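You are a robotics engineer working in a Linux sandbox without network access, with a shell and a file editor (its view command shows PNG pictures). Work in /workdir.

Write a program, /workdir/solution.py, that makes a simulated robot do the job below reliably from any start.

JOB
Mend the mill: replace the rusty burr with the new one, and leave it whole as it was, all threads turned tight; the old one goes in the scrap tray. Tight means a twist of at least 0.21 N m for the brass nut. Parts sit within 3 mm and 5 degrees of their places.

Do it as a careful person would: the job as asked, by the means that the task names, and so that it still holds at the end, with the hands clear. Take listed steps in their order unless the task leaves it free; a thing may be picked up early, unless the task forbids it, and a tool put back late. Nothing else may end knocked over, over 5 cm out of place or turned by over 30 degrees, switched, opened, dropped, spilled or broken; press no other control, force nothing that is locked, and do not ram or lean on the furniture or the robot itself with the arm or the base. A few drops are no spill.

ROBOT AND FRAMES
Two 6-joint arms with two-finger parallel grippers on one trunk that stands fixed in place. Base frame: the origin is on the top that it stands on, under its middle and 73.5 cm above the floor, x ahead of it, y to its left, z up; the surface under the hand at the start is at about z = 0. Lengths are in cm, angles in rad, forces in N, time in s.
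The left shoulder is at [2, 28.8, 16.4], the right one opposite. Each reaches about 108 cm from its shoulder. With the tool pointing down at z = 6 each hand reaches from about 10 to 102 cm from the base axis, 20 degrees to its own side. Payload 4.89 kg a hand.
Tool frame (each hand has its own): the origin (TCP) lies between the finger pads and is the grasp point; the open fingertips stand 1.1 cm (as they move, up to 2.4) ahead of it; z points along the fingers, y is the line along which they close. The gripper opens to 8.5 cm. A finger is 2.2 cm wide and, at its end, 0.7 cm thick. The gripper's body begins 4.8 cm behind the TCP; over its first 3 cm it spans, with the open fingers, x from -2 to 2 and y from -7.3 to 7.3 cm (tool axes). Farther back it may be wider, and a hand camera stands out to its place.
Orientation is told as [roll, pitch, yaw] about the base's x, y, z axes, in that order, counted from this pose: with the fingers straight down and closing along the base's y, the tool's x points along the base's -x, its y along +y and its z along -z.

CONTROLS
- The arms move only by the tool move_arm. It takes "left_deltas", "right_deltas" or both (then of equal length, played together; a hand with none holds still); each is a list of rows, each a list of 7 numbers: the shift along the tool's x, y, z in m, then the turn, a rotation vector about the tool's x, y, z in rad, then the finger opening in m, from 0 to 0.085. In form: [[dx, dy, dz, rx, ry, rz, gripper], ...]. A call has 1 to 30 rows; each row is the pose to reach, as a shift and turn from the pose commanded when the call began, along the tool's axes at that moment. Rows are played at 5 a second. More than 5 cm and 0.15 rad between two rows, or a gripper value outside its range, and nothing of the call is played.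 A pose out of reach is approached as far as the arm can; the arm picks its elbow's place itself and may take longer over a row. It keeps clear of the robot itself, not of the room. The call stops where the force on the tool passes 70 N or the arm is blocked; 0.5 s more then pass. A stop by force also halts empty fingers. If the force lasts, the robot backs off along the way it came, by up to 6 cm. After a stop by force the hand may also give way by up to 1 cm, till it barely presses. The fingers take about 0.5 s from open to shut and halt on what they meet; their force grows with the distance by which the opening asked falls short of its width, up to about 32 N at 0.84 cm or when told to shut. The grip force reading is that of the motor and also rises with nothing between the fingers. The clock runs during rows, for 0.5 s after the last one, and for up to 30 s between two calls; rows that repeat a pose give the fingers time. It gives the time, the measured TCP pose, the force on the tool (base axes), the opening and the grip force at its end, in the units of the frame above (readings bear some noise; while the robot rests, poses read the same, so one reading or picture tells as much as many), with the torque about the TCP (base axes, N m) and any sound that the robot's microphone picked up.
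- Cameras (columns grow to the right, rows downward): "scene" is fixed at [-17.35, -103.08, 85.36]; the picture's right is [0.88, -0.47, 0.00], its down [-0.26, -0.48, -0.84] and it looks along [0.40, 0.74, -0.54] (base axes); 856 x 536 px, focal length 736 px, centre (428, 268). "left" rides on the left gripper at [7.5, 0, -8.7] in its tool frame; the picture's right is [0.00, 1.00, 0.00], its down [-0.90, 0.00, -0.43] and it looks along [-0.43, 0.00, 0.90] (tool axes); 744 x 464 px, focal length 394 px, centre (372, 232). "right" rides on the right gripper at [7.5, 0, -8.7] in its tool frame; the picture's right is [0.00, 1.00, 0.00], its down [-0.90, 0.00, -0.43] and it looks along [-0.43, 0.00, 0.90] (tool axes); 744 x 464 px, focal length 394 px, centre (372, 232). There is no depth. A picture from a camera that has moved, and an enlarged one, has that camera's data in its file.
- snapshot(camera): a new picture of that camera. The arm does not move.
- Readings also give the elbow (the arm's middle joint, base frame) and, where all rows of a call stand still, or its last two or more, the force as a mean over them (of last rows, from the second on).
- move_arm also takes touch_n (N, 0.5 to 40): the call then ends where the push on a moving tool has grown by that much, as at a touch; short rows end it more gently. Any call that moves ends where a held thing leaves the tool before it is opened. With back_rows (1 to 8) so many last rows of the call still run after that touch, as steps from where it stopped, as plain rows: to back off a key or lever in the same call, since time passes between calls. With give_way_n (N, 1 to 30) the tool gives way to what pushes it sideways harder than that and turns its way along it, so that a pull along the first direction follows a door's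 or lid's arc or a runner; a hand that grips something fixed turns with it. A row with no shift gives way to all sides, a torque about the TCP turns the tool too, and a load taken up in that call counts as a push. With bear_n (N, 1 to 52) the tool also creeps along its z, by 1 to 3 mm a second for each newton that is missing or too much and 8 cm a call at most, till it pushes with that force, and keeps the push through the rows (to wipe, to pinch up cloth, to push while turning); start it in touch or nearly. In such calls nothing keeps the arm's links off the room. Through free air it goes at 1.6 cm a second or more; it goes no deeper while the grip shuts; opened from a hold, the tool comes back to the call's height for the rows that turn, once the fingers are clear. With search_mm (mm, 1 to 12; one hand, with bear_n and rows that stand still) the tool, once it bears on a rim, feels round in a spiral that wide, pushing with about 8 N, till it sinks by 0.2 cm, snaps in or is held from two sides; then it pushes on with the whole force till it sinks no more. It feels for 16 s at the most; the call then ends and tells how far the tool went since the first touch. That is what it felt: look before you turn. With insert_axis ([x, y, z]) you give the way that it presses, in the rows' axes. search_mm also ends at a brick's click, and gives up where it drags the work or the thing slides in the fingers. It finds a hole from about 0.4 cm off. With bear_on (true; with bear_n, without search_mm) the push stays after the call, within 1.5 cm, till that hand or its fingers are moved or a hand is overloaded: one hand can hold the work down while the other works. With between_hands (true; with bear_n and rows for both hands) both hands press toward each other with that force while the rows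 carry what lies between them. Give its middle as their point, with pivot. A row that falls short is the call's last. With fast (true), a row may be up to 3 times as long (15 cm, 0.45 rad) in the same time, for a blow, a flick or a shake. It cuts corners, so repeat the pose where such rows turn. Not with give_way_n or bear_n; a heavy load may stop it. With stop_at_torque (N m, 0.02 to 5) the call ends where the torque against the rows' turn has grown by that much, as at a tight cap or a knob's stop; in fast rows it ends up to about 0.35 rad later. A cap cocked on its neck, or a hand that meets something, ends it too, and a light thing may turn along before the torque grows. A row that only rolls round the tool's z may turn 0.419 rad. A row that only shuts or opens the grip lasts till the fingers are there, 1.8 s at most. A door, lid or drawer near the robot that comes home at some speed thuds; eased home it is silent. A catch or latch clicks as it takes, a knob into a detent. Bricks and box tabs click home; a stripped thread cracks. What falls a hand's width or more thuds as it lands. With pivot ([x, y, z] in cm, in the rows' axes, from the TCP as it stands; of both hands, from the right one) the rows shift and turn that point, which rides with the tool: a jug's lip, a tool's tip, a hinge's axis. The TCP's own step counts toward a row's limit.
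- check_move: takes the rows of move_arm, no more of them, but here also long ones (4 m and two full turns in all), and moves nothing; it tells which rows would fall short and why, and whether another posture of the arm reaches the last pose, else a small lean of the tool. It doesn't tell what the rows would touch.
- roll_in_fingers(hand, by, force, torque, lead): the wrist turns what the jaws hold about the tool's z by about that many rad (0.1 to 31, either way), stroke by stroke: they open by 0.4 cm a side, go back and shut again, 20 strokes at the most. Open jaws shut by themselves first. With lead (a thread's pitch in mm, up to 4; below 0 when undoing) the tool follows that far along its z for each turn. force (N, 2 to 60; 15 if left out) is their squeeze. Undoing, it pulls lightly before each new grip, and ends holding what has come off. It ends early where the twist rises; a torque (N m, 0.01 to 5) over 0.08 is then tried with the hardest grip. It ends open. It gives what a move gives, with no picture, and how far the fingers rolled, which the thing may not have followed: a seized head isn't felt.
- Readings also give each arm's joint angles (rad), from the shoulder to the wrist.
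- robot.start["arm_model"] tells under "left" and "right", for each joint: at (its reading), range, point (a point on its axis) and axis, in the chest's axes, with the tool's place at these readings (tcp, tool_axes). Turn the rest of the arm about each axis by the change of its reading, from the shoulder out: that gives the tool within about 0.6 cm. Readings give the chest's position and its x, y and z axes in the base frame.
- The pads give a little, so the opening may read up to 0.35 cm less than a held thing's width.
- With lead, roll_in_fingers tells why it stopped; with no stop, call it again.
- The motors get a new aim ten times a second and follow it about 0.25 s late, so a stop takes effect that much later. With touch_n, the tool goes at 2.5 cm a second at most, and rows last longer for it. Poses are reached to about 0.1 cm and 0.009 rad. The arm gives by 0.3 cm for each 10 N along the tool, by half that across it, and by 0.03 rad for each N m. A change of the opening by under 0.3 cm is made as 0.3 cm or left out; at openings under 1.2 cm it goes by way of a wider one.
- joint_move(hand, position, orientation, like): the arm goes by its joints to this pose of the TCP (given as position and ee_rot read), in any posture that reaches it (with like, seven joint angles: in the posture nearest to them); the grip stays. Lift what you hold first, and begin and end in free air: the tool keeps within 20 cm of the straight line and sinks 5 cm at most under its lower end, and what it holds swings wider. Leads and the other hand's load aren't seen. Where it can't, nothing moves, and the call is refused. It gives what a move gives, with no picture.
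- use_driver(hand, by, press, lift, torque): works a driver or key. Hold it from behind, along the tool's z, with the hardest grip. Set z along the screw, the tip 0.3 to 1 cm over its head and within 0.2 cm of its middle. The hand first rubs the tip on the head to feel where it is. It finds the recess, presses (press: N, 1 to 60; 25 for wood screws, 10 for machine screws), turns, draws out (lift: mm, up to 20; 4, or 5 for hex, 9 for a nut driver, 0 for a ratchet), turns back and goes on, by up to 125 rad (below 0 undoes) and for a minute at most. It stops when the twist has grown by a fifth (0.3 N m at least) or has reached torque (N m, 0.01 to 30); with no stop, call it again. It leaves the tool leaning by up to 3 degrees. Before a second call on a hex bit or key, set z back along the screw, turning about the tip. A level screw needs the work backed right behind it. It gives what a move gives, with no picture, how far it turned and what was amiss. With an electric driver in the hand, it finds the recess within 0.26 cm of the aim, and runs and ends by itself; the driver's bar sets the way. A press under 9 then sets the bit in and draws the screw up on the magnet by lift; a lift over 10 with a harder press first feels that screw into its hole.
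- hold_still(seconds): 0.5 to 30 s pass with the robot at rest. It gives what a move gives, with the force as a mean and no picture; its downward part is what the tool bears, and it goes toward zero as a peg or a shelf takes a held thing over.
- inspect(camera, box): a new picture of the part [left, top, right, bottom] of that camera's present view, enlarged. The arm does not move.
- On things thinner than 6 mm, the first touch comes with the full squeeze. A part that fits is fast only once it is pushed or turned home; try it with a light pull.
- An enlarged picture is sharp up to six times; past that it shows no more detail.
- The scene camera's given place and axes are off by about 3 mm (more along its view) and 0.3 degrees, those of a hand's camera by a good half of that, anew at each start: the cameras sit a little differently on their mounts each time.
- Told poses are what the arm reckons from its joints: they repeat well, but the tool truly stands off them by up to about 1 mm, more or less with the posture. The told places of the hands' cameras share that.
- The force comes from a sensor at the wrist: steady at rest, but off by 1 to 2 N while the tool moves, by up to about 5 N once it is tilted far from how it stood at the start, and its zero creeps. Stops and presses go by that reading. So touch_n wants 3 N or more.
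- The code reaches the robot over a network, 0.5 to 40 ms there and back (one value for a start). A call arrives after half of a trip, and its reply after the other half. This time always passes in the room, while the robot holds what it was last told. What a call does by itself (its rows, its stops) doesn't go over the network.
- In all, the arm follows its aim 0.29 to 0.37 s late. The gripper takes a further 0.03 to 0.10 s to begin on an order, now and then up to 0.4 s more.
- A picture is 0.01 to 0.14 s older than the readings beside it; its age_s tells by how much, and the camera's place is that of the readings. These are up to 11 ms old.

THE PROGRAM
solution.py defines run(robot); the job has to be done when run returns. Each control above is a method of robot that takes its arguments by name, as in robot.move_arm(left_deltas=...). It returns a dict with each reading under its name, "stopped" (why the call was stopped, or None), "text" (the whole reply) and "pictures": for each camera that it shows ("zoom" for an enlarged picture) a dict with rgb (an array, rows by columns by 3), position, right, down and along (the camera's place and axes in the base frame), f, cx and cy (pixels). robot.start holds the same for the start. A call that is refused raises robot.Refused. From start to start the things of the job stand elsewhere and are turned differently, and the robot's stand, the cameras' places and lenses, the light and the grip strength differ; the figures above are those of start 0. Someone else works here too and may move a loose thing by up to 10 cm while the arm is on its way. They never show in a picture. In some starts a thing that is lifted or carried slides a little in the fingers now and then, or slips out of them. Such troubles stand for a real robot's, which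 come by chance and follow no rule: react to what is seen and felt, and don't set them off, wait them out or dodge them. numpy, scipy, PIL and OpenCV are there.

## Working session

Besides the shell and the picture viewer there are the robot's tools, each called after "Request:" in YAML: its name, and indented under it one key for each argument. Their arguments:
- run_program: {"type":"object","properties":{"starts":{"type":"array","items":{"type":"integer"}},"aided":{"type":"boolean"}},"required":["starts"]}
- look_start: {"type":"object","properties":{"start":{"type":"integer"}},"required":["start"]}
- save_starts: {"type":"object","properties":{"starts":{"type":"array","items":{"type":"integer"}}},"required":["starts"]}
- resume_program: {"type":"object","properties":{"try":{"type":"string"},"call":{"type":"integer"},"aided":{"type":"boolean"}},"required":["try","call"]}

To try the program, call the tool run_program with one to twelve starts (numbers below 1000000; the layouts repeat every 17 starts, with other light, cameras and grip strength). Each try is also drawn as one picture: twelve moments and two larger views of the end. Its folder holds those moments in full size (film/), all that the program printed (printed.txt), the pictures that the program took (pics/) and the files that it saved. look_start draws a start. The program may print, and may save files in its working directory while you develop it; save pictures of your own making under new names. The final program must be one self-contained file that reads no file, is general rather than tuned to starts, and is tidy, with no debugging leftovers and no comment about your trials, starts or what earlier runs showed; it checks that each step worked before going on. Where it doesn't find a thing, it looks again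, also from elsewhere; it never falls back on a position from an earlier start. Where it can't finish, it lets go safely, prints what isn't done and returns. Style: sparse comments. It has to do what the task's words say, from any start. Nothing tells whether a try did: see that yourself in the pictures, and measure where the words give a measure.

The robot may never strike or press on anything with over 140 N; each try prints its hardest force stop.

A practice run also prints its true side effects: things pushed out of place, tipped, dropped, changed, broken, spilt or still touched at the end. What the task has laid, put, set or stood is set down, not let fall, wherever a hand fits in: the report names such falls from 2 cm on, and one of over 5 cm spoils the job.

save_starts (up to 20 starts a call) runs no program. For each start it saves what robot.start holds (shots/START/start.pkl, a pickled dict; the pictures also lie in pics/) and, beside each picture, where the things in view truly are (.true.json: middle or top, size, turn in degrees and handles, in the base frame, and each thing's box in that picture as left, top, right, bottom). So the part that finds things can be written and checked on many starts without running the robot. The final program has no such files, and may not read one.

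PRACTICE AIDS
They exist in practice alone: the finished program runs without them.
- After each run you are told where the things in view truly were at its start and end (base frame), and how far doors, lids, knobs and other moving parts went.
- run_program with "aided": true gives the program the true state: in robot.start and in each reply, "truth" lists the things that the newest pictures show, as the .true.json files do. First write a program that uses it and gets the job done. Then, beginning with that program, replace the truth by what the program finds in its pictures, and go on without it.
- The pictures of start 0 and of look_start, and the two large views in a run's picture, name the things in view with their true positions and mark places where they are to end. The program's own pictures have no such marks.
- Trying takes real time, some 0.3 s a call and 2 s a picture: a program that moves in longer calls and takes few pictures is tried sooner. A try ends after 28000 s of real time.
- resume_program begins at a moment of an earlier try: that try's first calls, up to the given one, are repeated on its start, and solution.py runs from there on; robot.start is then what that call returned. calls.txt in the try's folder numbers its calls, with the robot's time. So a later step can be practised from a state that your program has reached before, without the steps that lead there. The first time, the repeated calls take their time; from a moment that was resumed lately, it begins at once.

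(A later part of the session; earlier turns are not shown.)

View /tmp/a.jpg

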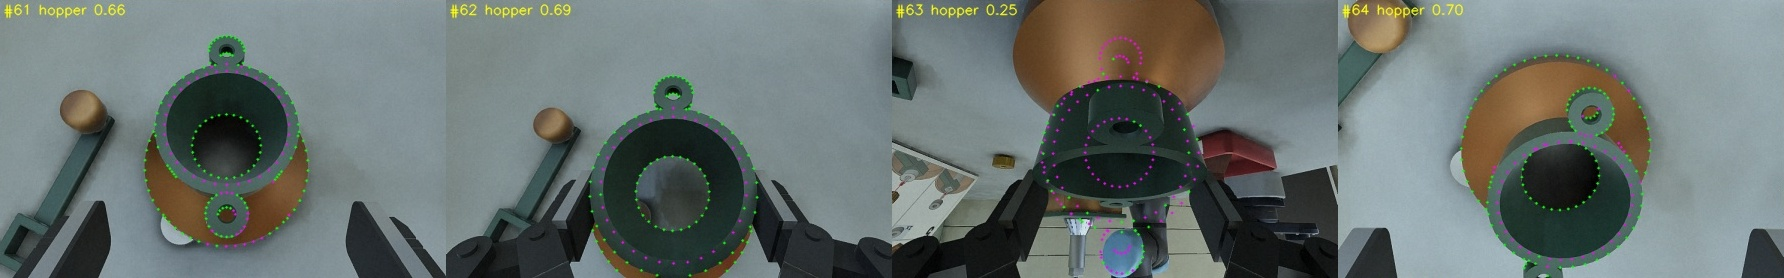

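```bash
cd /workdir; ls; wc -l src/*.py; cat dev/build.sh; cat src/a_vision.py
```

```text
__pycache__
dev
pics
runs
shots
solution.py
src
src_v020
src_v025
src_v028
src_v034
src_v036
start0
  520 src/a_vision.py
  201 src/b_hand.py
  228 src/c_room.py
  786 src/d_job.py
 1735 total
#!/bin/bash
# usage: build.sh [extra files]; the harness sends its log to log.txt
cd /workdir; cat src/a_vision.py src/b_hand.py src/c_room.py src/d_job.py "$@" > solution.py; python3 -m py_compile solution.py
"""Replace the mill's burr. Lengths are in cm, angles in rad, poses in the base frame.

The right hand does all the work. Every part is located by fitting its edge model to
pictures of the hand camera, both where it rests and while it is held.
"""
import heapq
import itertools
from contextlib import suppress
from functools import cached_property, lru_cache

import cv2
import numpy as np
from scipy.ndimage import distance_transform_edt
from scipy.spatial.transform import Rotation

PI = np.pi
UP = np.array([0.0, 0.0, 1.0])


# ---------------------------------------------------------------- geometry

def wrap(angle, period=2 * PI):
    return (angle + period / 2) % period - period / 2


def unit(v):
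    return v / np.maximum(np.linalg.norm(v, axis=-1, keepdims=True), 1e-9)


def turn(rotvec):
    return cv2.Rodrigues(np.asarray(rotvec, float))[0]


def heading(yaw):
    return np.stack([np.cos(yaw), np.sin(yaw), np.zeros_like(yaw)], -1)


def steps(half, step):
    count = int(np.ceil(half / step - 1e-6))
    return np.arange(-count, count + 1) * step


def grid(*axes):
    return np.stack(np.meshgrid(*axes, indexing="ij"), -1).reshape(-1, len(axes)).astype(float)


class Pose:
    def __init__(self, p=(0, 0, 0), R=np.eye(3)):
        self.p, self.R = np.array(p, float), np.array(R, float)

    def __matmul__(self, other):
        return Pose(self(other.p), self.R @ other.R)

    def __call__(self, points):
        return np.asarray(points) @ self.R.T + self.p

    @property
    def inverse(self):
        return Pose(-self.R.T @ self.p, self.R.T)

    @property
    def yaw(self):
        return np.arctan2(self.R[1, 0] - self.R[0, 1], self.R[0, 0] + self.R[1, 1])

    @property
    def tilt(self):
        return np.arccos(np.clip(self.R[2, 2], -1, 1))

    def shifted(self, shift):
        return Pose(self.p + shift, self.R)

    def raised(self, height):
        return self.shifted(height * UP)

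    def at_height(self, z):
        return self.raised(z - self.p[2])

    def backed(self, distance):
        return self.shifted(distance * self.R[:, 2])

    def spun(self, angle):
        return self @ upright(yaw=angle)

    def turned(self, rotvec, pivot):
        rotation = turn(rotvec)
        return Pose(pivot + rotation @ (self.p - pivot), rotation @ self.R)


def upright(p=(0, 0, 0), yaw=0.0, pitch=0.0):
    return Pose(p, turn(yaw * UP) @ turn([0, pitch, 0]))


def standing(direction):
    """The least turn that makes this direction point up."""
    return turn(unit(np.cross(direction, UP) + [0, 1e-6, 0]) * np.arccos(np.clip(direction[2], -1, 1)))


def directions(tilt, count):
    return np.sin(tilt) * heading(np.arange(count) * 2 * PI / count) + np.cos(tilt) * UP


def apart(a, b):
    return np.linalg.norm((a - b)[..., :2], axis=-1)


def resembles(pose, poses, distance):
    return any(apart(pose.p, other.p) < distance and np.abs(pose.R - other.R).max() < 0.25 for other in poses)


# ---------------------------------------------------------------- part models
# An edge point holds its place, its tangent and the normals of the two faces beside it;
# it shows where just one of these faces the camera. Creases are made to show always.

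TOP, CREASE, BOTTOM = 1, 0, -1


def edge(points, tangents, kind):
    tangents = unit(tangents)
    cap = np.tile(UP * (kind or 1), (len(points), 1))
    return np.hstack([points, tangents, cap, np.cross(tangents, UP) if kind else -cap])


def ring(radius, z, count, kind=CREASE, x=0.0):
    out = heading(np.arange(count) * 2 * PI / count)
    return edge(radius * out + [x, 0, z], np.cross(UP, out), kind)


def line(start, end, count, kind=CREASE):
    span = np.subtract(end, start)
    return edge(start + np.linspace(0.12, 0.88, count)[:, None] * span, np.tile(span, (count, 1)), kind)


def square(half, z, count, kind=CREASE):
    corners = [(half, half, z), (-half, half, z), (-half, -half, z), (half, -half, z)]
    return np.vstack([line(corners[i - 1], corners[i], count, kind) for i in range(4)])


def flutes(radius, depth, number, z):
    a = np.arange(number * 6) * 2 * PI / (number * 6)
    r, out = (radius + depth * np.cos(number * a))[:, None], heading(a)
    return edge(r * out + z * UP, r * np.cross(UP, out) - (depth * number * np.sin(number * a))[:, None] * out, CREASE)


def wall(r0, r1, z0, z1, count, x=0.0):
    """The outline of a cone or cylinder, from whichever side it is seen."""
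    a, t = grid(np.arange(60) * PI / 30, np.linspace(0.1, 0.9, count)).T
    along = (r1 - r0) * heading(a) + (z1 - z0) * UP
    faces = [(z1 - z0) * heading(a + side * PI / 60) + (r0 - r1) * UP for side in (-1, 1)]
    return np.hstack([r0 * heading(a) + [x, 0, z0] + t[:, None] * along, unit(along), *faces])


class Solid:
    """A box or, with radii (outer and inner, at foot and top), the ring that fills that box."""

    def __init__(self, low, high, radii=None):
        self.low, self.high, self.radii = np.minimum(low, high), np.maximum(low, high), radii

    def holds(self, points, skin):
        if self.radii is None:
            return np.ones(points.shape[:-1], bool)
        t = (points[..., 2] - self.low[2]) / (self.high[2] - self.low[2])
        r = np.linalg.norm(points[..., :2] - (self.low + self.high)[:2] / 2, axis=-1)
        out0, out1, in0, in1 = self.radii
        return (r < out0 + t * (out1 - out0) - skin) & (r > in0 + t * (in1 - in0) + (skin if in0 else -1))

    def count(self, points):
        return self.holds(points[((points > self.low) & (points < self.high)).all(1)], 0).sum()

    def hides(self, points, eye, skin=0.05):
        ray = eye - points + 1e-9
        a, b = (self.low + skin - points) / ray, (self.high - skin - points) / ray
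        enter, leave = np.maximum(np.minimum(a, b).max(1), 0), np.minimum(np.maximum(a, b).min(1), 1)
        hit = enter < leave
        if self.radii is not None and hit.any():
            t = np.linspace(enter[hit], leave[hit], 12, axis=1)[..., None]
            hit[hit] = self.holds(points[hit, None] + t * ray[hit, None], skin).any(1)
        return hit

    def samples(self, step=0.7):
        points = grid(*[np.linspace(a, b, int((b - a) / step) + 2) for a, b in zip(self.low, self.high)])
        return points[self.holds(points, -0.3 * step)]


def block(half, z0, z1):
    return Solid((-half, -half, z0), (half, half, z1))


def lathe(r0, r1, z0, z1, bore=(0, 0), x=0.0):
    r = max(r0, r1)
    return Solid((x - r, -r, z0), (x + r, r, z1), (r0, r1, *bore))


class Shape:
    """Round edges do not depend on the part's yaw; keyed ones repeat with its period.

    The patch is where its colour is read. Rests are the directions in it that can point up
    while it lies on the table: upright, on its side, upside down.
    """

    def __init__(self, round_edges, keyed_edges, period, solids, patch, rests=()):
        self.edges = np.vstack(round_edges + keyed_edges)
        self.keyed = np.arange(len(self.edges)) >= sum(map(len, round_edges))
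        self.round = bool(round_edges)
        self.period, self.solids, self.patch = period, solids, np.vstack(patch)[:, :3]
        self.rests = [np.reshape(rest, (-1, 3)) for rest in (UP, *rests)]
        self.bulk = np.vstack([solid.samples(0.7) for solid in solids])
        self.radius = np.linalg.norm(self.bulk[:, :2], axis=1).max()
        self.middle = (self.bulk.min(0) + self.bulk.max(0)) / 2
        self.extent = np.linalg.norm(self.bulk - self.middle, axis=1).max()

    @cached_property
    def fine(self):
        return np.vstack([solid.samples(0.28) for solid in self.solids])


PLATE_Z, SHOULDER_Z, STUD_Z = 8.5, 18.4, 20.7
EAR_X = (-4.7, 4.7)

BASE = Shape(
    [],
    [ring(0.3, STUD_Z, 16), ring(0.59, SHOULDER_Z, 20, TOP), square(6.56, 8.46, 14, TOP), square(6.58, 7.8, 14, BOTTOM)]
    + [ring(0.18, 9.95, 8, x=x) for x in EAR_X],
    PI / 2,
    [block(8.15, 0, 1.4), block(6, 1.4, 7.8), block(6.56, 7.8, 8.46), Solid((-2, -8.3, 1.4), (2, 8.3, 2.9)),
     lathe(0.6, 0.6, PLATE_Z, SHOULDER_Z), lathe(0.4, 0.4, SHOULDER_Z, STUD_Z - 0.15)]
    + [lathe(0.2, 0.2, PLATE_Z, 9.85, x=x) for x in EAR_X],
    [square(6.0, PLATE_Z, 8)])
BURR = Shape(
    [ring(0.68, 9.8, 28), ring(1.5, 8.45, 36), ring(1.5, 3.0, 36), ring(2.95, 0.03, 40), ring(0.68, 0, 16),
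     wall(1.5, 1.5, 3.0, 8.45, 10), wall(2.95, 1.6, 0, 3.0, 5)],
    [square(0.97, 9.78, 8)],
    PI / 2,
    [lathe(2.9, 1.5, 0, 3.0), lathe(1.5, 1.5, 3.0, 8.45), block(0.97, 8.45, 9.78)],
    [ring(1.52, z, 12) for z in (4, 5.5, 7)] + [ring(0.85, 9.82, 12)],
    [directions(1.74, 24)])
HOPPER = Shape(
    [ring(5.6, 7.4, 56), ring(5.18, 7.4, 56), ring(5.18, 5.85, 48), ring(5.6, 5.8, 48, BOTTOM), ring(2.1, 3.0, 28),
     ring(3.78, 0, 36, BOTTOM), ring(3.3, 0, 36), wall(3.78, 3.6, 0, 2.9, 5), wall(2.5, 5.6, 3.0, 5.85, 6)],
    [e for x in EAR_X for e in (ring(1.02, 0.84, 24, TOP, x), ring(1.02, 0, 24, BOTTOM, x), ring(0.45, 0.84, 14, x=x))],
    PI,
    [lathe(5.6, 5.6, 5.8, 7.4, (5.18, 5.18)), lathe(2.5, 5.6, 3.0, 5.85, (2.1, 5.18)),
     lathe(3.78, 3.6, 0, 2.9, (3.3, 2.3))] + [lathe(1.02, 1.02, 0, 0.84, (0.42, 0.42), x) for x in EAR_X],
    [ring(5.39, 7.42, 32), ring(5.0, 5.2, 16)],
    [np.vstack([directions(1.27, 24), directions(PI / 2, 2)]), -UP])
CRANK = Shape(
    [],
    [square(1.68, 1.37, 8, TOP), square(1.68, 0.03, 8, BOTTOM), square(1.09, 1.39, 6), square(1.09, 0, 6),
     wall(1.38, 1.38, 2.5, 3.8, 3, 9.8), ring(1.35, 3.95, 24, TOP, 9.8)]
    + [line(*[(x, side * 0.78, z) for x in (5.2 + 3.4 * side, 5.2 - 3.4 * side)], 16, kind)
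       for side in (-1, 1) for z, kind in ((0.8, TOP), (0.1, BOTTOM))],
    2 * PI,
    [Solid((-1.68, side * 1.09, 0), (1.68, side * 1.68, 1.38)) for side in (-1, 1)]
    + [Solid((side * 1.09, -1.68, 0), (side * 1.68, 1.68, 1.38)) for side in (-1, 1)]
    + [Solid((1.6, -0.78, 0.1), (10.6, 0.78, 0.8)), lathe(0.6, 1.38, 0.8, 2.4, x=9.8), lathe(1.38, 1.35, 2.4, 4.0, x=9.8)],
    [line((2, 0, z), (8, 0, z), 12) for z in (0.08, 0.82)] + [square(1.4, z, 3) for z in (-0.02, 1.4)],
    [[(0.03, side, 0) for side in (-1, 1)], (0.24, 0, -0.97)])
SPACER = Shape(
    [ring(1.405, 0.9, 56), ring(0.51, 0.9, 24), ring(1.405, 0, 36, BOTTOM), ring(0.51, 0, 24), wall(1.405, 1.405, 0, 0.9, 3)],
    [], 0,
    [lathe(1.4, 1.4, 0, 0.9, (0.45, 0.45))],
    [ring(0.95, z, 16) for z in (-0.02, 0.92)],
    [directions(PI / 2, 24)])
NUT = Shape(
    [ring(1.5, 1.7, 32), ring(0.49, 1.7, 20), ring(1.5, 0.5, 32), ring(0.49, 0, 20), ring(0.79, 0, 12), ring(0.79, 0.5, 12),
     wall(1.53, 1.53, 0.5, 1.7, 4)],
    [flutes(1.495, 0.065, 16, z) for z in (0.5, 1.7)],
    PI / 8,
    [lathe(1.47, 1.47, 0.5, 1.7, (0.45, 0.45)), lathe(0.79, 0.79, 0, 0.5, (0.45, 0.45))],
    [ring(1.1, z, 16) for z in (0.48, 1.72)] + [ring(1.5, 1.1, 12)],
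    [directions(PI / 2, 24), -UP])
TRAY = Shape(
    [], [square(6.0, 2.8, 10, TOP), square(5.8, 0, 10, BOTTOM), square(5.74, 2.8, 10, BOTTOM)], PI / 2,
    [Solid((-6, side * 5.7, 0), (6, side * 6, 2.8)) for side in (-1, 1)]
    + [Solid((side * 5.7, -6, 0), (side * 6, 6, 2.8)) for side in (-1, 1)] + [block(5.8, 0, 0.4)],
    [square(4.2, 0.42, 5)])

# Hue in degrees and saturation, each from and to, with the table taken for grey.
GREEN, COPPER, BRASS = (90, 215, 0.09, 1), (8, 38, 0.3, 1), (33, 62, 0.36, 1)
RED, RUST, STEEL, ANY = (-25, 15, 0.35, 1), (-25, 35, 0.25, 1), (-60, 300, 0, 0.27), (-60, 300, 0, 1)


class Body:
    """Its pose is None while it is not known; last_seen is then the pose that it had."""

    def __init__(self, name, shape, colour, pose=None):
        self.name, self.shape, self.colour, self.pose = name, shape, colour, pose
        self.last_seen = None

    @property
    def place(self):
        return (self.pose or self.last_seen).p

    @property
    def middle(self):
        return self.pose(self.shape.middle)

    @property
    def top(self):
        return self.pose(self.shape.bulk)[:, 2].max()

    def lose(self):
        self.pose, self.last_seen = None, self.pose or self.last_seen


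# ---------------------------------------------------------------- seeing
# The hand frame is the tool frame turned over, so that its z is up while the fingers point down.

TOOL_AXES = np.diag([-1.0, 1.0, -1.0])
CAMERA_PITCH = 0.4449
CAMERA = Pose((-7.51, 0, 8.73), turn([0, -CAMERA_PITCH, 0]) @ [[0, 1, 0], [1, 0, 0], [0, 0, -1]])
FOCAL, WIDTH, HEIGHT = 394.3, 744, 464


def finger_reach(opening):
    return np.sqrt(5.715 ** 2 - (opening / 2 - 0.6) ** 2) - 3.33


def finger_solids(opening):
    tip, y = -finger_reach(opening), opening / 2
    boxes = [((-1.2, y, tip - 0.1), (1.2, y + 0.9, tip + 3.9)), ((-1.0, y + 0.7, tip + 0.3), (1.0, y + 2.3, tip + 4)),
             ((-1.7, y, tip + 3.5), (1.7, y + 3.3, 4.2)), ((-1.7, y, 4.2), (1.7, 7.5, 7))]
    return [Solid(np.multiply(a, (1, side, 1)), np.multiply(b, (1, side, 1))) for a, b in boxes for side in (-1, 1)]


def doubled(normals):
    return np.c_[normals[:, 0] ** 2 - normals[:, 1] ** 2, 2 * normals[:, 0] * normals[:, 1]]


def balanced(weights, normals, balance):
    """The sum of the edge points' weights, less what they have in excess along one direction."""
    return weights.sum(-1) - balance * np.linalg.norm(weights @ doubled(normals), axis=-1)


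def is_grey(colour, evenness):
    return colour.min() > max(50, evenness * colour.max())


class View:
    """A picture with the hand's pose. The mount's error is an array shared by all views."""

    def __init__(self, picture, hand, opening, mount_error, tint=1.0):
        self.rgb = np.float32(picture["rgb"] / tint)
        self.f, self.centre = picture["f"], np.array([picture["cx"], picture["cy"]]) - 0.5
        self.hand, self.mount_error = hand, mount_error
        self.in_front = [(finger_solids(opening), hand)]
        self.slopes = self.gradients(self.rgb)
        self.noise = max(0.6, float(np.median(np.linalg.norm(self.slopes[0][::4, ::4], axis=2))))
        self.fields = {}

    @staticmethod
    def gradients(image):
        smooth = cv2.GaussianBlur(image, (0, 0), 0.8)
        return [cv2.Sobel(smooth, cv2.CV_32F, dx, 1 - dx, scale=1 / 8) for dx in (1, 0)]

    def camera(self, extra=0.0):
        error = self.mount_error + extra
        return self.hand @ Pose(CAMERA.p + error[:3], turn(error[3:]) @ CAMERA.R)

    def project(self, points, extra=0.0):
        seen = self.camera(extra).inverse(points)
        return self.centre + self.f * seen[..., :2] / np.maximum(seen[..., 2:], 0.1)

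    def scale(self, point):
        return self.f / max(self.camera().inverse(point)[2], 1.0)

    def shows(self, points, occluders):
        eye, pixels = self.camera().p, self.project(points)
        clear = ((pixels > 3) & (pixels < np.array(self.rgb.shape[1::-1]) - 4)).all(1)
        for solids, pose in [*self.in_front, *occluders]:
            local, local_eye = pose.inverse(points), pose.inverse(eye)
            for solid in solids:
                if clear.any():
                    clear[clear] = ~solid.hides(local[clear], local_eye)
        return clear

    def outline(self, shape, pose, others, rough=False):
        """The shape's visible edge points, in its own frame, and their normals in the picture."""
        edges = shape.edges[~shape.keyed] if rough else shape.edges
        sight = pose.inverse(self.camera().p) - edges[:, :3]
        edges = edges[(sight * edges[:, 6:9]).sum(1) * (sight * edges[:, 9:]).sum(1) <= 0]
        edges = edges[self.shows(pose(edges[:, :3]), [(shape.solids, pose), *others])]
        along = unit(self.project(pose(edges[:, :3] + 0.01 * edges[:, 3:6])) - self.project(pose(edges[:, :3])))
        return edges[:, :3], along[:, ::-1] * (-1, 1)

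    @staticmethod
    def sample(image, pixels):
        pixels = pixels.astype(np.float32)
        return cv2.remap(image, pixels[..., 0], pixels[..., 1], cv2.INTER_LINEAR)

    def edge_offsets(self, pixels, normals, reach):
        """How far along each normal the likeliest edge lies; nan where there is none."""
        offsets = steps(reach + 1, 1.0)
        across = pixels[:, None] + normals[:, None] * offsets[:, None]
        sideways = normals[:, None, ::-1] * (-1, 1)
        slope = sum(self.sample(self.slopes[axis], across + shift * sideways) * normals[:, axis, None, None]
                    for axis in (0, 1) for shift in (-1.5, 0, 1.5))
        strength = np.linalg.norm(slope, axis=2) / 3
        before, here, after = strength[:, :-2], strength[:, 1:-1], strength[:, 2:]
        peaks = (here >= before) & (here > after) & (here > 2.5 * self.noise)
        merit = peaks * np.sqrt(here) * np.exp(-1.2 * (offsets[1:-1] / reach) ** 2)
        best = np.arange(len(pixels)), merit.argmax(1)
        fraction = 0.5 * (before - after)[best] / np.minimum((before + after - 2 * here)[best], -1e-6)
        return np.where(merit[best] > 0, offsets[1:-1][best[1]] + fraction, np.nan)

    def edge_match(self, pixels, normals, tolerance):
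        """Near 1 where an edge with that normal lies within so many pixels, near 0 in clutter."""
        level = max(0, round(2 * np.log2(tolerance / 2)))
        shrink = 2 ** (-level / 2)
        if level not in self.fields:
            gx, gy = self.gradients(cv2.resize(self.rgb, None, fx=shrink, fy=shrink, interpolation=cv2.INTER_AREA))
            xx, yy, xy = (gx * gx).sum(2), (gy * gy).sum(2), (gx * gy).sum(2)
            field = np.dstack([xx - yy, 2 * xy]) / (xx + yy + 25)[..., None]
            self.fields[level] = cv2.GaussianBlur(field, (0, 0), 0.8)
        return (self.sample(self.fields[level], (pixels + 0.5) * shrink - 0.5) * doubled(normals)).sum(2)

    def plain_patches(self):
        """The wide patches without edges, as masks, the widest first."""
        steepness = np.linalg.norm(np.dstack(self.slopes), axis=2)
        smooth = cv2.erode(np.uint8(steepness < max(5.0, 4 * self.noise)), np.ones((3, 3)))
        _, labels = cv2.connectedComponents(smooth, connectivity=4)
        sizes = np.bincount(labels.ravel())[1:]
        return [labels == i + 1 for i in np.argsort(-sizes) if sizes[i] > 0.03 * labels.size]

    def table_tint(self):
        colours = [np.median(self.rgb[patch], axis=0) for patch in self.plain_patches()]
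        return next((colour / colour.mean() for colour in colours if is_grey(colour, 0.55)), np.ones(3))

    @cached_property
    def bare(self):
        patches = [patch for patch in self.plain_patches() if is_grey(self.rgb[patch].mean(0), 0.75)]
        return np.float32(sum(patches, np.zeros(self.rgb.shape[:2])))

    def shows_bare_top(self, points, occluders=()):
        return self.shows(points, occluders) & (self.sample(self.bare, self.project(points)[None])[0] > 0.5)


def occluders(bodies):
    return [(body.shape.solids, body.pose) for body in bodies]


def search(views, shape, poses, shifts, step, others=(), rough=False, balance=0.6):
    """For each pose, the best of its shifts; as (score, pose), the best first."""
    found, others = [], occluders(others)
    for pose in poses:
        total, count = np.zeros(len(shifts)), 20
        for view in views:
            points, normals = view.outline(shape, pose, others, rough)
            if len(points):
                pixels = view.project(pose(points) + shifts[:, None])
                matches = view.edge_match(pixels, normals, step * view.scale(pose(shape.middle)))
                total += balanced(matches, normals, balance)
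                count += balanced(np.ones(len(points)), normals, balance)
        found.append((total.max() / count, pose.shifted(shifts[total.argmax()])))
    return sorted(found, key=lambda item: -item[0])


def colour_share(views, body, pose, others=()):
    """The share of the body's visible surface that has its colour."""
    points, hiding = pose(body.shape.patch), [(body.shape.solids, pose), *occluders(others)]
    colours = [view.sample(view.rgb, view.project(points)[None])[0][view.shows(points, hiding)] for view in views]
    colours = np.vstack(colours)
    if len(colours) < 4:
        return 1.0
    hue, saturation, _ = cv2.cvtColor(colours[None] / 255, cv2.COLOR_RGB2HSV)[0].T
    hue, (low, high, dull, vivid) = (hue + 60) % 360 - 60, body.colour
    return np.mean((hue >= low) & (hue <= high) & (saturation >= dull) & (saturation <= vivid))


# How far a fit may stray from its first guess: shifts along, and turns about, the base axes.
RESTING = (0.5, 0.5, 0.004, 0.0002, 0.0002, 0.1)
SEATED = (0.3, 0.3, 0.1, 0.02, 0.02, 0.1)
FREE = (0.5, 0.5, 0.5, 0.1, 0.1, 0.1)


def fit(views, items, others=(), reaches=(0.15, 0.08, 0.05, 0.04), calibrate=False):
    """Fits (shape, pose, spread) items to the pictures' edges, and the camera's mount if asked.

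    Returns (share of the edge points that were matched, pose) for each item.
    """
    spread = np.concatenate([item[2] for item in items] + [[0.2] * 3 + [0.003] * 3] * calibrate)
    x, others = np.zeros(len(spread)), occluders(others)

    def placed(x, i):
        shape, pose, _ = items[i]
        return pose.turned(x[6 * i + 3:6 * i + 6], pose(shape.middle)).shifted(x[6 * i:6 * i + 3])

    def misses(x, match):
        view, i, points, targets, normals, noise = match
        return ((view.project(placed(x, i)(points), x[-6:] * calibrate) - targets) * normals).sum(1) / noise

    for reach in reaches:
        matches, visible = [], np.full(len(items), 10.0)
        for view, i in itertools.product(views, range(len(items))):
            shape, pose = items[i][0], placed(x, i)
            hiding = others + [(items[j][0].solids, placed(x, j)) for j in range(len(items)) if j != i]
            points, normals = view.outline(shape, pose, hiding)
            if len(points):
                scale, pixels = view.scale(pose(shape.middle)), view.project(pose(points), x[-6:] * calibrate)
                offsets = view.edge_offsets(pixels, normals, max(2.5, reach * scale))
                ok = ~np.isnan(offsets)
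                targets = (pixels + normals * offsets[:, None])[ok]
                matches.append((view, i, points[ok], targets, normals[ok], np.hypot(0.6, 0.015 * scale)))
                visible[i] += len(points)
        for _ in range(4):
            normal, right = np.diag(spread ** -2.0), -x / spread ** 2
            for match in matches:
                miss, slopes = misses(x, match), np.zeros((len(match[2]), len(x)))
                for k in [*range(6 * match[1], 6 * match[1] + 6), *range(6 * len(items), len(x))]:
                    slopes[:, k] = (misses(x + 1e-4 * np.eye(len(x))[k], match) - miss) / 1e-4
                weighted = slopes.T * 0.3 / (1 + (miss * 0.04 / reach) ** 2)
                normal, right = normal + weighted @ slopes, right - weighted @ miss
            x = x + np.linalg.solve(normal, right)
    matched = np.zeros(len(items))
    for match in matches:
        matched[match[1]] += np.sum(np.abs(misses(x, match)) < 2)
    if calibrate:
        views[0].mount_error += x[-6:]
    return [(matched[i] / visible[i], placed(x, i)) for i in range(len(items))]
```

```bash
cd /workdir; cat src/b_hand.py src/c_room.py
```

```text
# ---------------------------------------------------------------- the arm

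class Unfinished(Exception):
    """The job cannot go on."""


class Mishap(Exception):
    """A step failed and may be tried again."""


OPEN = 8.5
OUT_OF_REACH, SLIPPED, CONTACT = "a pose is out of reach", "the held thing left the tool", "the arm met something"
ARM_BASE, WRIST_OFFSET, WRIST_RANGE, WALL_X = np.array([6.0, -42.0]), 13.3, 2.8, 72


def from_state(state):
    return Pose(state[:3], Rotation.from_euler("xyz", state[3:]).as_matrix())


def arm_yaw(point):
    x, y = point[:2] - ARM_BASE
    return np.arctan2(y, x) - np.arcsin(min(1.0, WRIST_OFFSET / np.hypot(x, y)))


def is_roomy(point, margin=21):
    """Whether it lies clear of the arm's own foot and of the wall behind the table."""
    return apart(point[:2], ARM_BASE) > margin and point[0] < WALL_X - 8


def elbow_room(points):
    """How far they are from where the arm would meet its own foot or the other arm."""
    return np.minimum(apart(points[..., :2], ARM_BASE) - 25, 0.6 * points[..., 0] - points[..., 1])


def to_state(pose):
    """Position, roll, pitch and the yaw that lies within the wrist's turn."""
    roll, pitch, yaw = Rotation.from_matrix(pose.R).as_euler("xyz")
    return np.r_[pose.p, roll, pitch, arm_yaw(pose.p) + wrap(yaw - arm_yaw(pose.p))]


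def wrist_turn(pose):
    return abs(to_state(pose)[5] - arm_yaw(pose.p))


def between(start, goal, pace, turn_pace=0.13):
    change = goal - start
    angle = np.linalg.norm(change[3:5]) + abs(change[5])
    count = max(1, int(np.ceil(max(np.linalg.norm(change[:3]) / pace, angle / turn_pace))))
    return np.linspace(start, goal, count + 1)[1:]


def as_rows(start, states, opening):
    rows, previous = [], np.zeros(3)
    for state in states:
        move = from_state(start).inverse @ from_state(state)
        rotvec = Rotation.from_matrix(move.R).as_rotvec()
        previous = min(rotvec, rotvec - 2 * PI * unit(rotvec), key=lambda v: np.linalg.norm(v - previous))
        rows.append(np.r_[TOOL_AXES @ move.p / 100, TOOL_AXES @ previous, opening / 100].tolist())
    return rows


class Hand:
    """The right hand. Rows count from the pose last commanded, which is kept in `aim`."""

    def __init__(self, robot):
        self.robot, self.reading = robot, dict(robot.start)
        self.mount_error, self.bias, self.tint = np.zeros(6), np.zeros(6), np.ones(3)
        self.opening = min(self.width, OPEN)
        self.tint = self.take_in(robot.start["pictures"]["right"]).table_tint()
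        self.aim = self.state

    def call(self, control, **arguments):
        reply = getattr(self.robot, control)(**arguments)
        self.reading.update(reply)
        return reply

    @property
    def state(self):
        state = np.r_[self.reading["right_position"], self.reading["right_ee_rot"]] + self.bias
        joints = self.reading["right_joint angles"]
        state[5] = joints[0] - joints[-1] + wrap(state[5] - joints[0] + joints[-1])
        return state

    @property
    def pose(self):
        return from_state(self.state)

    @property
    def width(self):
        return self.reading["right_gripper_width"]

    @property
    def force(self):
        return np.array(self.reading["right_contact_force"])

    def take_in(self, picture):
        axes = np.transpose([picture["right"], picture["down"], picture["along"]])
        pose = Pose(picture["position"], Rotation.from_matrix(axes).as_matrix()) @ CAMERA.inverse
        difference = to_state(pose) - self.state
        self.bias += np.r_[difference[:3], wrap(difference[3:])]
        return View(picture, pose, self.width, self.mount_error, self.tint)

    def look(self, points=None):
        """A picture, enlarged round the points if any are given."""
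        if points is not None:
            seen = (self.pose @ CAMERA).inverse(points)
            size = np.array([WIDTH, HEIGHT])
            pixels = size / 2 + FOCAL * seen[:, :2] / np.maximum(seen[:, 2:], 1)
            share = max(((np.ptp(pixels, axis=0) + 30) / size).max(), 1 / 4)
            if share < 0.8:
                corner = np.clip((pixels.min(0) + pixels.max(0) - share * size) / 2, 0, (1 - share) * size)
                box = np.r_[corner, corner + share * size].round().astype(int).tolist()
                return self.take_in(self.call("inspect", camera="right", box=box)["pictures"]["zoom"])
        return self.take_in(self.call("snapshot", camera="right")["pictures"]["right"])

    def play(self, states, rest=0, **options):
        """Plays the states as rows. Returns why that ended early, or None."""
        for first in range(0, len(states), 24):
            part = list(states[first:first + 24])
            part += part[-1:] * rest * (first + 24 >= len(states))
            reply = self.call("move_arm", right_deltas=as_rows(self.aim, part, self.opening), **options)
            short = "out of reach" in reply["text"] and np.abs((self.state - part[-1]) * (1, 1, 1, 9, 9, 9)).max() > 0.5
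            ended, way = OUT_OF_REACH if short else None, part[-1] - self.aim
            if reply["stopped"]:
                ended = SLIPPED if "left the tool" in reply["stopped"] else CONTACT
            if not ended:
                self.aim = part[-1]
            elif "touch_n" in options and "on the row" in reply["text"] and way[:3].any():
                self.aim = self.aim + way * ((self.state - self.aim)[:3] @ way[:3]) / (way[:3] @ way[:3])
            else:
                self.aim = self.state
            if ended:
                return ended

    def go(self, *poses, pace=3.0, rest=1):
        """Through free air by straight legs. The aim is then drawn toward where the hand came to stand."""
        states = [self.aim]
        for pose in poses:
            if len(poses) == 1 or np.abs(to_state(pose) - states[-1]).max() > 0.02:
                states += list(between(states[-1], to_state(pose), pace))
        ended = self.play(states[1:], rest)
        if ended:
            raise Mishap(ended)
        self.aim += 0.4 * (self.state - self.aim)

    def align(self, pose, tolerance=0.05):
        """Goes there, and corrects until the hand stands that close sideways."""
        self.go(pose, pace=2.0)
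        for _ in range(5):
            miss = to_state(pose) - self.state
            if np.linalg.norm(miss[:2]) < tolerance:
                return
            self.go(from_state(self.aim + 0.8 * miss))

    def feel(self, shift, push=4.0, pace=0.3):
        """A slow, straight move. Returns whether a touch ended it."""
        ended = self.play(between(self.aim, self.aim + np.r_[shift, 0, 0, 0], pace), touch_n=push)
        if ended in (SLIPPED, OUT_OF_REACH):
            raise Mishap(ended)
        return bool(ended)

    def descend(self, z, push=4.0):
        return self.feel((z - self.aim[2]) * UP, push)

    def spin(self, yaw, pace=0.4, **options):
        """Rolls about the tool's own axis to that yaw. Returns whether it was stopped."""
        by = yaw - self.aim[5]
        angles = np.linspace(0, by, int(abs(by) / pace) + 2)[1:]
        rows = [[0, 0, 0, 0, 0, -angle, self.opening / 100] for angle in angles.tolist()]
        stopped = self.call("move_arm", right_deltas=rows, **options)["stopped"]
        self.aim = to_state(from_state(self.aim).spun(self.state[5] - self.aim[5] if stopped else by))
        return bool(stopped)

    def twist(self):
        """The torque about the vertical, as a mean of several readings."""
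        return np.mean([self.call("hold_still", seconds=0.5)["right_torque"][2] for _ in range(4)])

    def grip(self, opening):
        self.opening = min(opening, OPEN)
        self.play([self.aim], rest=2)

    def reaches(self, *poses):
        if not all(is_roomy(pose.backed(18.5).p) for pose in poses):
            return False
        states = [self.aim]
        for pose in poses:
            states += list(between(states[-1], to_state(pose), 20.0, 1.0))
        try:
            return "fall short" not in self.robot.check_move(right_deltas=as_rows(self.aim, states[1:], self.opening))["text"]
        except self.robot.Refused:
            return False


def park_left(robot):
    start = np.r_[robot.start["left_position"], robot.start["left_ee_rot"]]
    states = between(start, np.array([45, 63, 52, 0, 0, 0.5]), 4.0)
    for first in range(0, len(states), 30):
        robot.move_arm(left_deltas=as_rows(start, states[first:first + 30], OPEN))
        start = states[first:first + 30][-1]


# ---------------------------------------------------------------- free space

@lru_cache(maxsize=None)
def hand_bulk(opening, step=1.5):
    body = [Solid((-2, -7.3, 4.8), (2, 7.3, 5)), lathe(4.4, 4.4, 6.5, 7), lathe(4.4, 4.4, 12, 12.5),
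            lathe(2.9, 2.9, 7, 12, x=-8), Solid((4.5, -2.2, 10), (6.4, 2.2, 13))]
    fingers = finger_solids(opening)
    return np.vstack([solid.samples(step) for solid in fingers[:4]]
                     + [solid.samples(step + 0.5) for solid in fingers[4:] + body])


def wrist_bulk(hand):
    centre = hand.backed(18.5).p
    forward, left = heading(arm_yaw(centre) + np.array([0, PI / 2]))
    joint = centre - 10 * unit(np.cross(left, hand.R[:, 2]))
    links = np.array([centre, joint, joint - 6.5 * left, joint - WRIST_OFFSET * left,
                      joint - WRIST_OFFSET * left - 8 * forward + 1.5 * UP])
    return (links[:, None] + 4.5 * directions(PI / 2, 6) - 5 * np.sin(hand.tilt) * UP).reshape(-1, 3)


def overlap(points, bodies):
    """How many of the points lie in the bodies or in the table."""
    count = np.sum(points[:, 2] < -0.05)
    for body in bodies:
        local = body.pose.inverse(points[np.linalg.norm(points - body.middle, axis=1) < body.shape.extent + 0.3])
        count += sum(solid.count(local) for solid in body.shape.solids) if len(local) else 0
    return count


class Relief:
    """The heights of the bodies on the table, on a grid."""

    LOW, HIGH = np.array([-5, -60, 0]), np.array([80, 50, 60])

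    def __init__(self, step, bodies=()):
        self.step, self.size = step, ((self.HIGH - self.LOW) / step).astype(int)
        self.ground = self.heights = np.zeros(self.size[:2])
        Relief.furnish(self, bodies)

    def index(self, points):
        cells = np.clip(np.round((points - self.LOW) / self.step).astype(int), 0, self.size - 1)
        return tuple(np.moveaxis(cells, -1, 0))

    def furnish(self, bodies):
        self.heights = self.ground.copy()
        for body in bodies:
            points = body.pose(body.shape.fine)
            np.maximum.at(self.heights, self.index(points)[:2], points[:, 2])

    def landing(self, points):
        """By how much each set of points has to rise to rest on the relief."""
        return (self.heights[self.index(points)[:2]] - points[..., 2]).max(-1)


class Room(Relief):
    """Where the table is bare, and how far any point is from what stands on it."""

    CLUTTER_HEIGHT, WALL_HEIGHT, TRUNK_X, TRUNK_HEIGHT = 28, 40, 7, 12

    def __init__(self, views, bodies):
        super().__init__(1)
        seen, bare = self.sight(views, bodies)
        clutter = cv2.morphologyEx(np.uint8((seen > 0) & ~bare), cv2.MORPH_OPEN, np.ones((5, 5)))
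        self.ground = np.where(clutter, self.CLUTTER_HEIGHT, -1.0)
        trunk = self.ground[:self.TRUNK_X - self.LOW[0]]
        trunk[:], self.ground[WALL_X - self.LOW[0]:] = trunk.clip(self.TRUNK_HEIGHT), self.WALL_HEIGHT
        self.bare, self.distance = bare, None
        self.furnish(bodies)

    def sight(self, views, bodies):
        """For each cell: how many views show it, and whether one of them shows it bare."""
        cells = grid(np.arange(self.size[0]), np.arange(self.size[1]), [0]) + self.LOW
        seen = np.sum([view.shows(cells, occluders(bodies)) for view in views], axis=0)
        bare = np.any([view.shows_bare_top(cells, occluders(bodies)) for view in views], axis=0)
        return seen.reshape(self.size[:2]), bare.reshape(self.size[:2])

    def strange_spots(self, views, bodies):
        """The middles of the patches of table that something other than the bodies has come to cover."""
        self.furnish(bodies)
        seen, bare = self.sight(views, bodies)
        covered = np.uint8((seen > 1) & ~bare & (distance_transform_edt(self.heights < 0) > 1.1))
        cores = cv2.erode(covered, np.ones((2, 2)))
        *_, stats, middles = cv2.connectedComponentsWithStats(cv2.dilate(cores, np.ones((5, 5))))
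        return [self.LOW + (x - 0.5, y - 0.5, 0) for y, x in middles[1:][stats[1:, cv2.CC_STAT_AREA] > 30]]

    def furnish(self, bodies):
        super().furnish(bodies)
        self.distance = distance_transform_edt(np.arange(self.size[2]) > self.heights[..., None] + 0.5)

    def risk(self, hand, bulk):
        """A cost for how near hand and wrist come to anything; endless where more than the fingers meet a body."""
        points = np.vstack([hand(bulk), wrist_bulk(hand)])
        cells, z = self.index(points), points[:, 2]
        ground, heights = self.ground[cells[:2]], self.heights[cells[:2]]
        if np.any((heights > ground) & (z < heights + 0.5) & (hand.inverse(points)[:, 2] > 4.7)):
            return np.inf
        return 3 * max(4 - self.distance[cells].min(), 0) + 60 * np.any(z < ground)

    def clear_height(self, hand, bulk, margin):
        """The least height, from the hand's own upward, at which it keeps that margin."""
        x, y, z = self.index(np.vstack([hand(bulk), wrist_bulk(hand)]))
        rises = np.arange(max(1, 47 - hand.p[2]), dtype=int)
        clear = self.distance[x, y, np.minimum(z + rises[:, None], self.size[2] - 1)].min(1) >= margin
        return hand.p[2] + max(rises[clear].min(initial=rises[-1]), margin - 1.5 - hand(bulk)[:, 2].min())

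    def bare_margins(self, points):
        return distance_transform_edt(self.bare)[self.index(points)[:2]].min(-1)

    def is_cluttered(self, tile):
        return (self.ground[self.index(tile + grid([-3, 3], [-3, 3], [0]))[:2]] == self.CLUTTER_HEIGHT).all()

    def avoid(self, points):
        self.bare[self.index(points)[:2]] = False


# ---------------------------------------------------------------- finding

NO_SHIFT = np.zeros((1, 3))


def match(views, body, guesses, reach, step, others, spread=RESTING):
    """Searches round the guesses and fits the best. Returns how well it fits, and the pose."""
    shifts = grid(steps(reach, step), steps(reach, step), [0])
    pose = search(views, body.shape, guesses, shifts, step, others)[0][1]
    reaches = sorted({2 * step, step, min(step, 0.05), 0.04}, reverse=True)
    (share, pose), = fit(views, [(body.shape, pose, spread)], others, reaches)
    return share * (colour_share(views, body, pose, others) > 0.4), pose


def spins(shape, pose, step):
    return [pose.spun(a) for a in np.arange(0, shape.period or 0.01, min(2 * step / shape.radius, 0.2))]


def attitudes(shape, ups, step):
    """The turns of the shape, about a step apart at its ends, in which one of these directions points up."""
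    found = []
    for up in ups:
        span = 2 * PI * np.hypot(*up[:2]) if shape.round else shape.period if up[2] == 1 else 2 * PI
        count = max(1, int(np.ceil(span / min(3 * step / shape.extent, 0.5))))
        whole = 2 * PI if shape.round else span
        found += [turn(k * whole / count * UP) @ standing(up) for k in range(count)]
    return found


def resting_ups(shape):
    return np.vstack([rest[:1] if shape.round else rest for rest in shape.rests])


def leaning_ups(shape):
    tilts = np.linspace(0, PI, 10)
    return np.vstack([directions(tilt, 1 if shape.round else 1 + int(15 * np.sin(tilt))) for tilt in tilts])


def busy_tiles(views):
    """The middles of the 8 cm squares of the table that are in view and not all bare."""
    cells = grid(steps(4, 0.8), steps(4, 0.8), [0])
    return [tile for tile in grid(np.arange(12, 66, 8), np.arange(-48, 41, 8), [0])
            if any(view.shows(tile[None], []) for view in views)
            and not np.any([view.shows_bare_top(tile + cells) for view in views], axis=0).all()]


def scan(views, body, ups, centres, others=(), reach=4.0):
    """Tries the body at rest round each centre, also under what overhangs; as (score, pose), the best first."""
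    shape, found = body.shape, []
    step = 0.25 if shape.extent < 3 else 0.4 if shape.extent < 8 else 0.7
    reliefs = [Relief(step, [other for other in others if other.pose.p[2] < z]) for z in (1, PLATE_Z + 1, 99)]
    shifts = grid(steps(reach, step), steps(reach, step), [0])
    probes = shape.bulk[::1 + len(shape.bulk) // 250]
    for rotation, centre in itertools.product(attitudes(shape, ups, step), centres):
        pose, lower = Pose((centre - rotation @ shape.middle) * (1, 1, 0), rotation), -99
        for relief in reliefs:
            rises = relief.landing(pose(probes) + shifts[:, None])
            new, lower = rises > lower + 0.5, rises
            if new.any():
                level = np.median(rises[new])
                found += search(views, shape, [pose.raised(level)], (shifts + (rises - level)[:, None] * UP)[new], step,
                                rough=shape.round)
    return sorted(found, key=lambda item: -item[0])


def distinct(views, body, found, others, least):
    """Of those that score that much in full view, show the body's colour and lie apart, the best first."""
    shape, kept = body.shape, []
    poses = [pose for _, pose in sorted(found, key=lambda item: -item[0])[:60]]
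    for score, pose in search(views, shape, poses, NO_SHIFT, 0.4, others, rough=shape.round):
        if (score > least and all(apart(pose(shape.middle), other(shape.middle)) > 2.5 for other in kept)
                and colour_share(views, body, pose, others) > 0.3):
            kept.append(pose)
    return kept


def is_above_table(shape, pose, slack=0.25):
    return pose(shape.bulk)[:, 2].min() > -slack


def refine(views, body, pose, others):
    """Climbs to the pose that fits best, in any attitude. Returns how well it fits, and the pose."""
    shape, nudges = body.shape, np.vstack([np.zeros(3), np.eye(3), -np.eye(3)])
    for step in (0.4, 0.4, 0.4, 0.2, 0.2, 0.2, 0.1, 0.1):
        poses = [pose.turned(nudge * min(2 * step / shape.extent, 0.25), pose(shape.middle)) for nudge in nudges]
        pose = search(views, shape, poses, grid(*[steps(3 * step, step)] * 3), step, others, rough=shape.round)[0][1]
    poses = [spun for spun in spins(shape, pose, 0.05) if shape.round and is_above_table(shape, spun)]
    return match(views, body, poses or [pose], 0.1, 0.1, others, FREE)


def locate(views, body, guess, others, can_lean):
    """The pose near the guess that these close views bear out best, as (merit, pose)."""
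    shape, middle = body.shape, guess(body.shape.middle)

    def weigh(best, share, pose, favour=1.0):
        (score, _), = search(views, shape, [pose], NO_SHIFT, 0.1, others, balance=1.0)
        merit = favour * (score + share) / 2 * (share > 0) * is_above_table(shape, pose, 0.45)
        return max(best, (merit, pose), key=lambda item: item[0])

    best = 0.0, guess
    if can_lean:
        best = weigh(best, *refine(views, body, guess, others))
        for ups in (resting_ups(shape), leaning_ups(shape)):
            for _, pose in scan(views, body, ups, [middle], others, reach=2.8)[:4] if best[0] < 0.62 else ():
                best = weigh(best, *refine(views, body, pose, others))
    if shape is NUT:
        best = weigh(best, *refine(views, body, best[1].turned(PI * best[1].R[:, 0], best[1](1.1 * UP)), others))
    pose = best[1]
    if pose.tilt < 0.2 and pose.p[2] < 0.3 or not can_lean:
        turns = spins(shape, upright(pose.p * (1, 1, 0), pose.yaw), 0.05 if shape is NUT else 0.15)
        best = weigh(best, *match(views, body, turns, 0.8, 0.1, others), favour=1.1)
    return best
```

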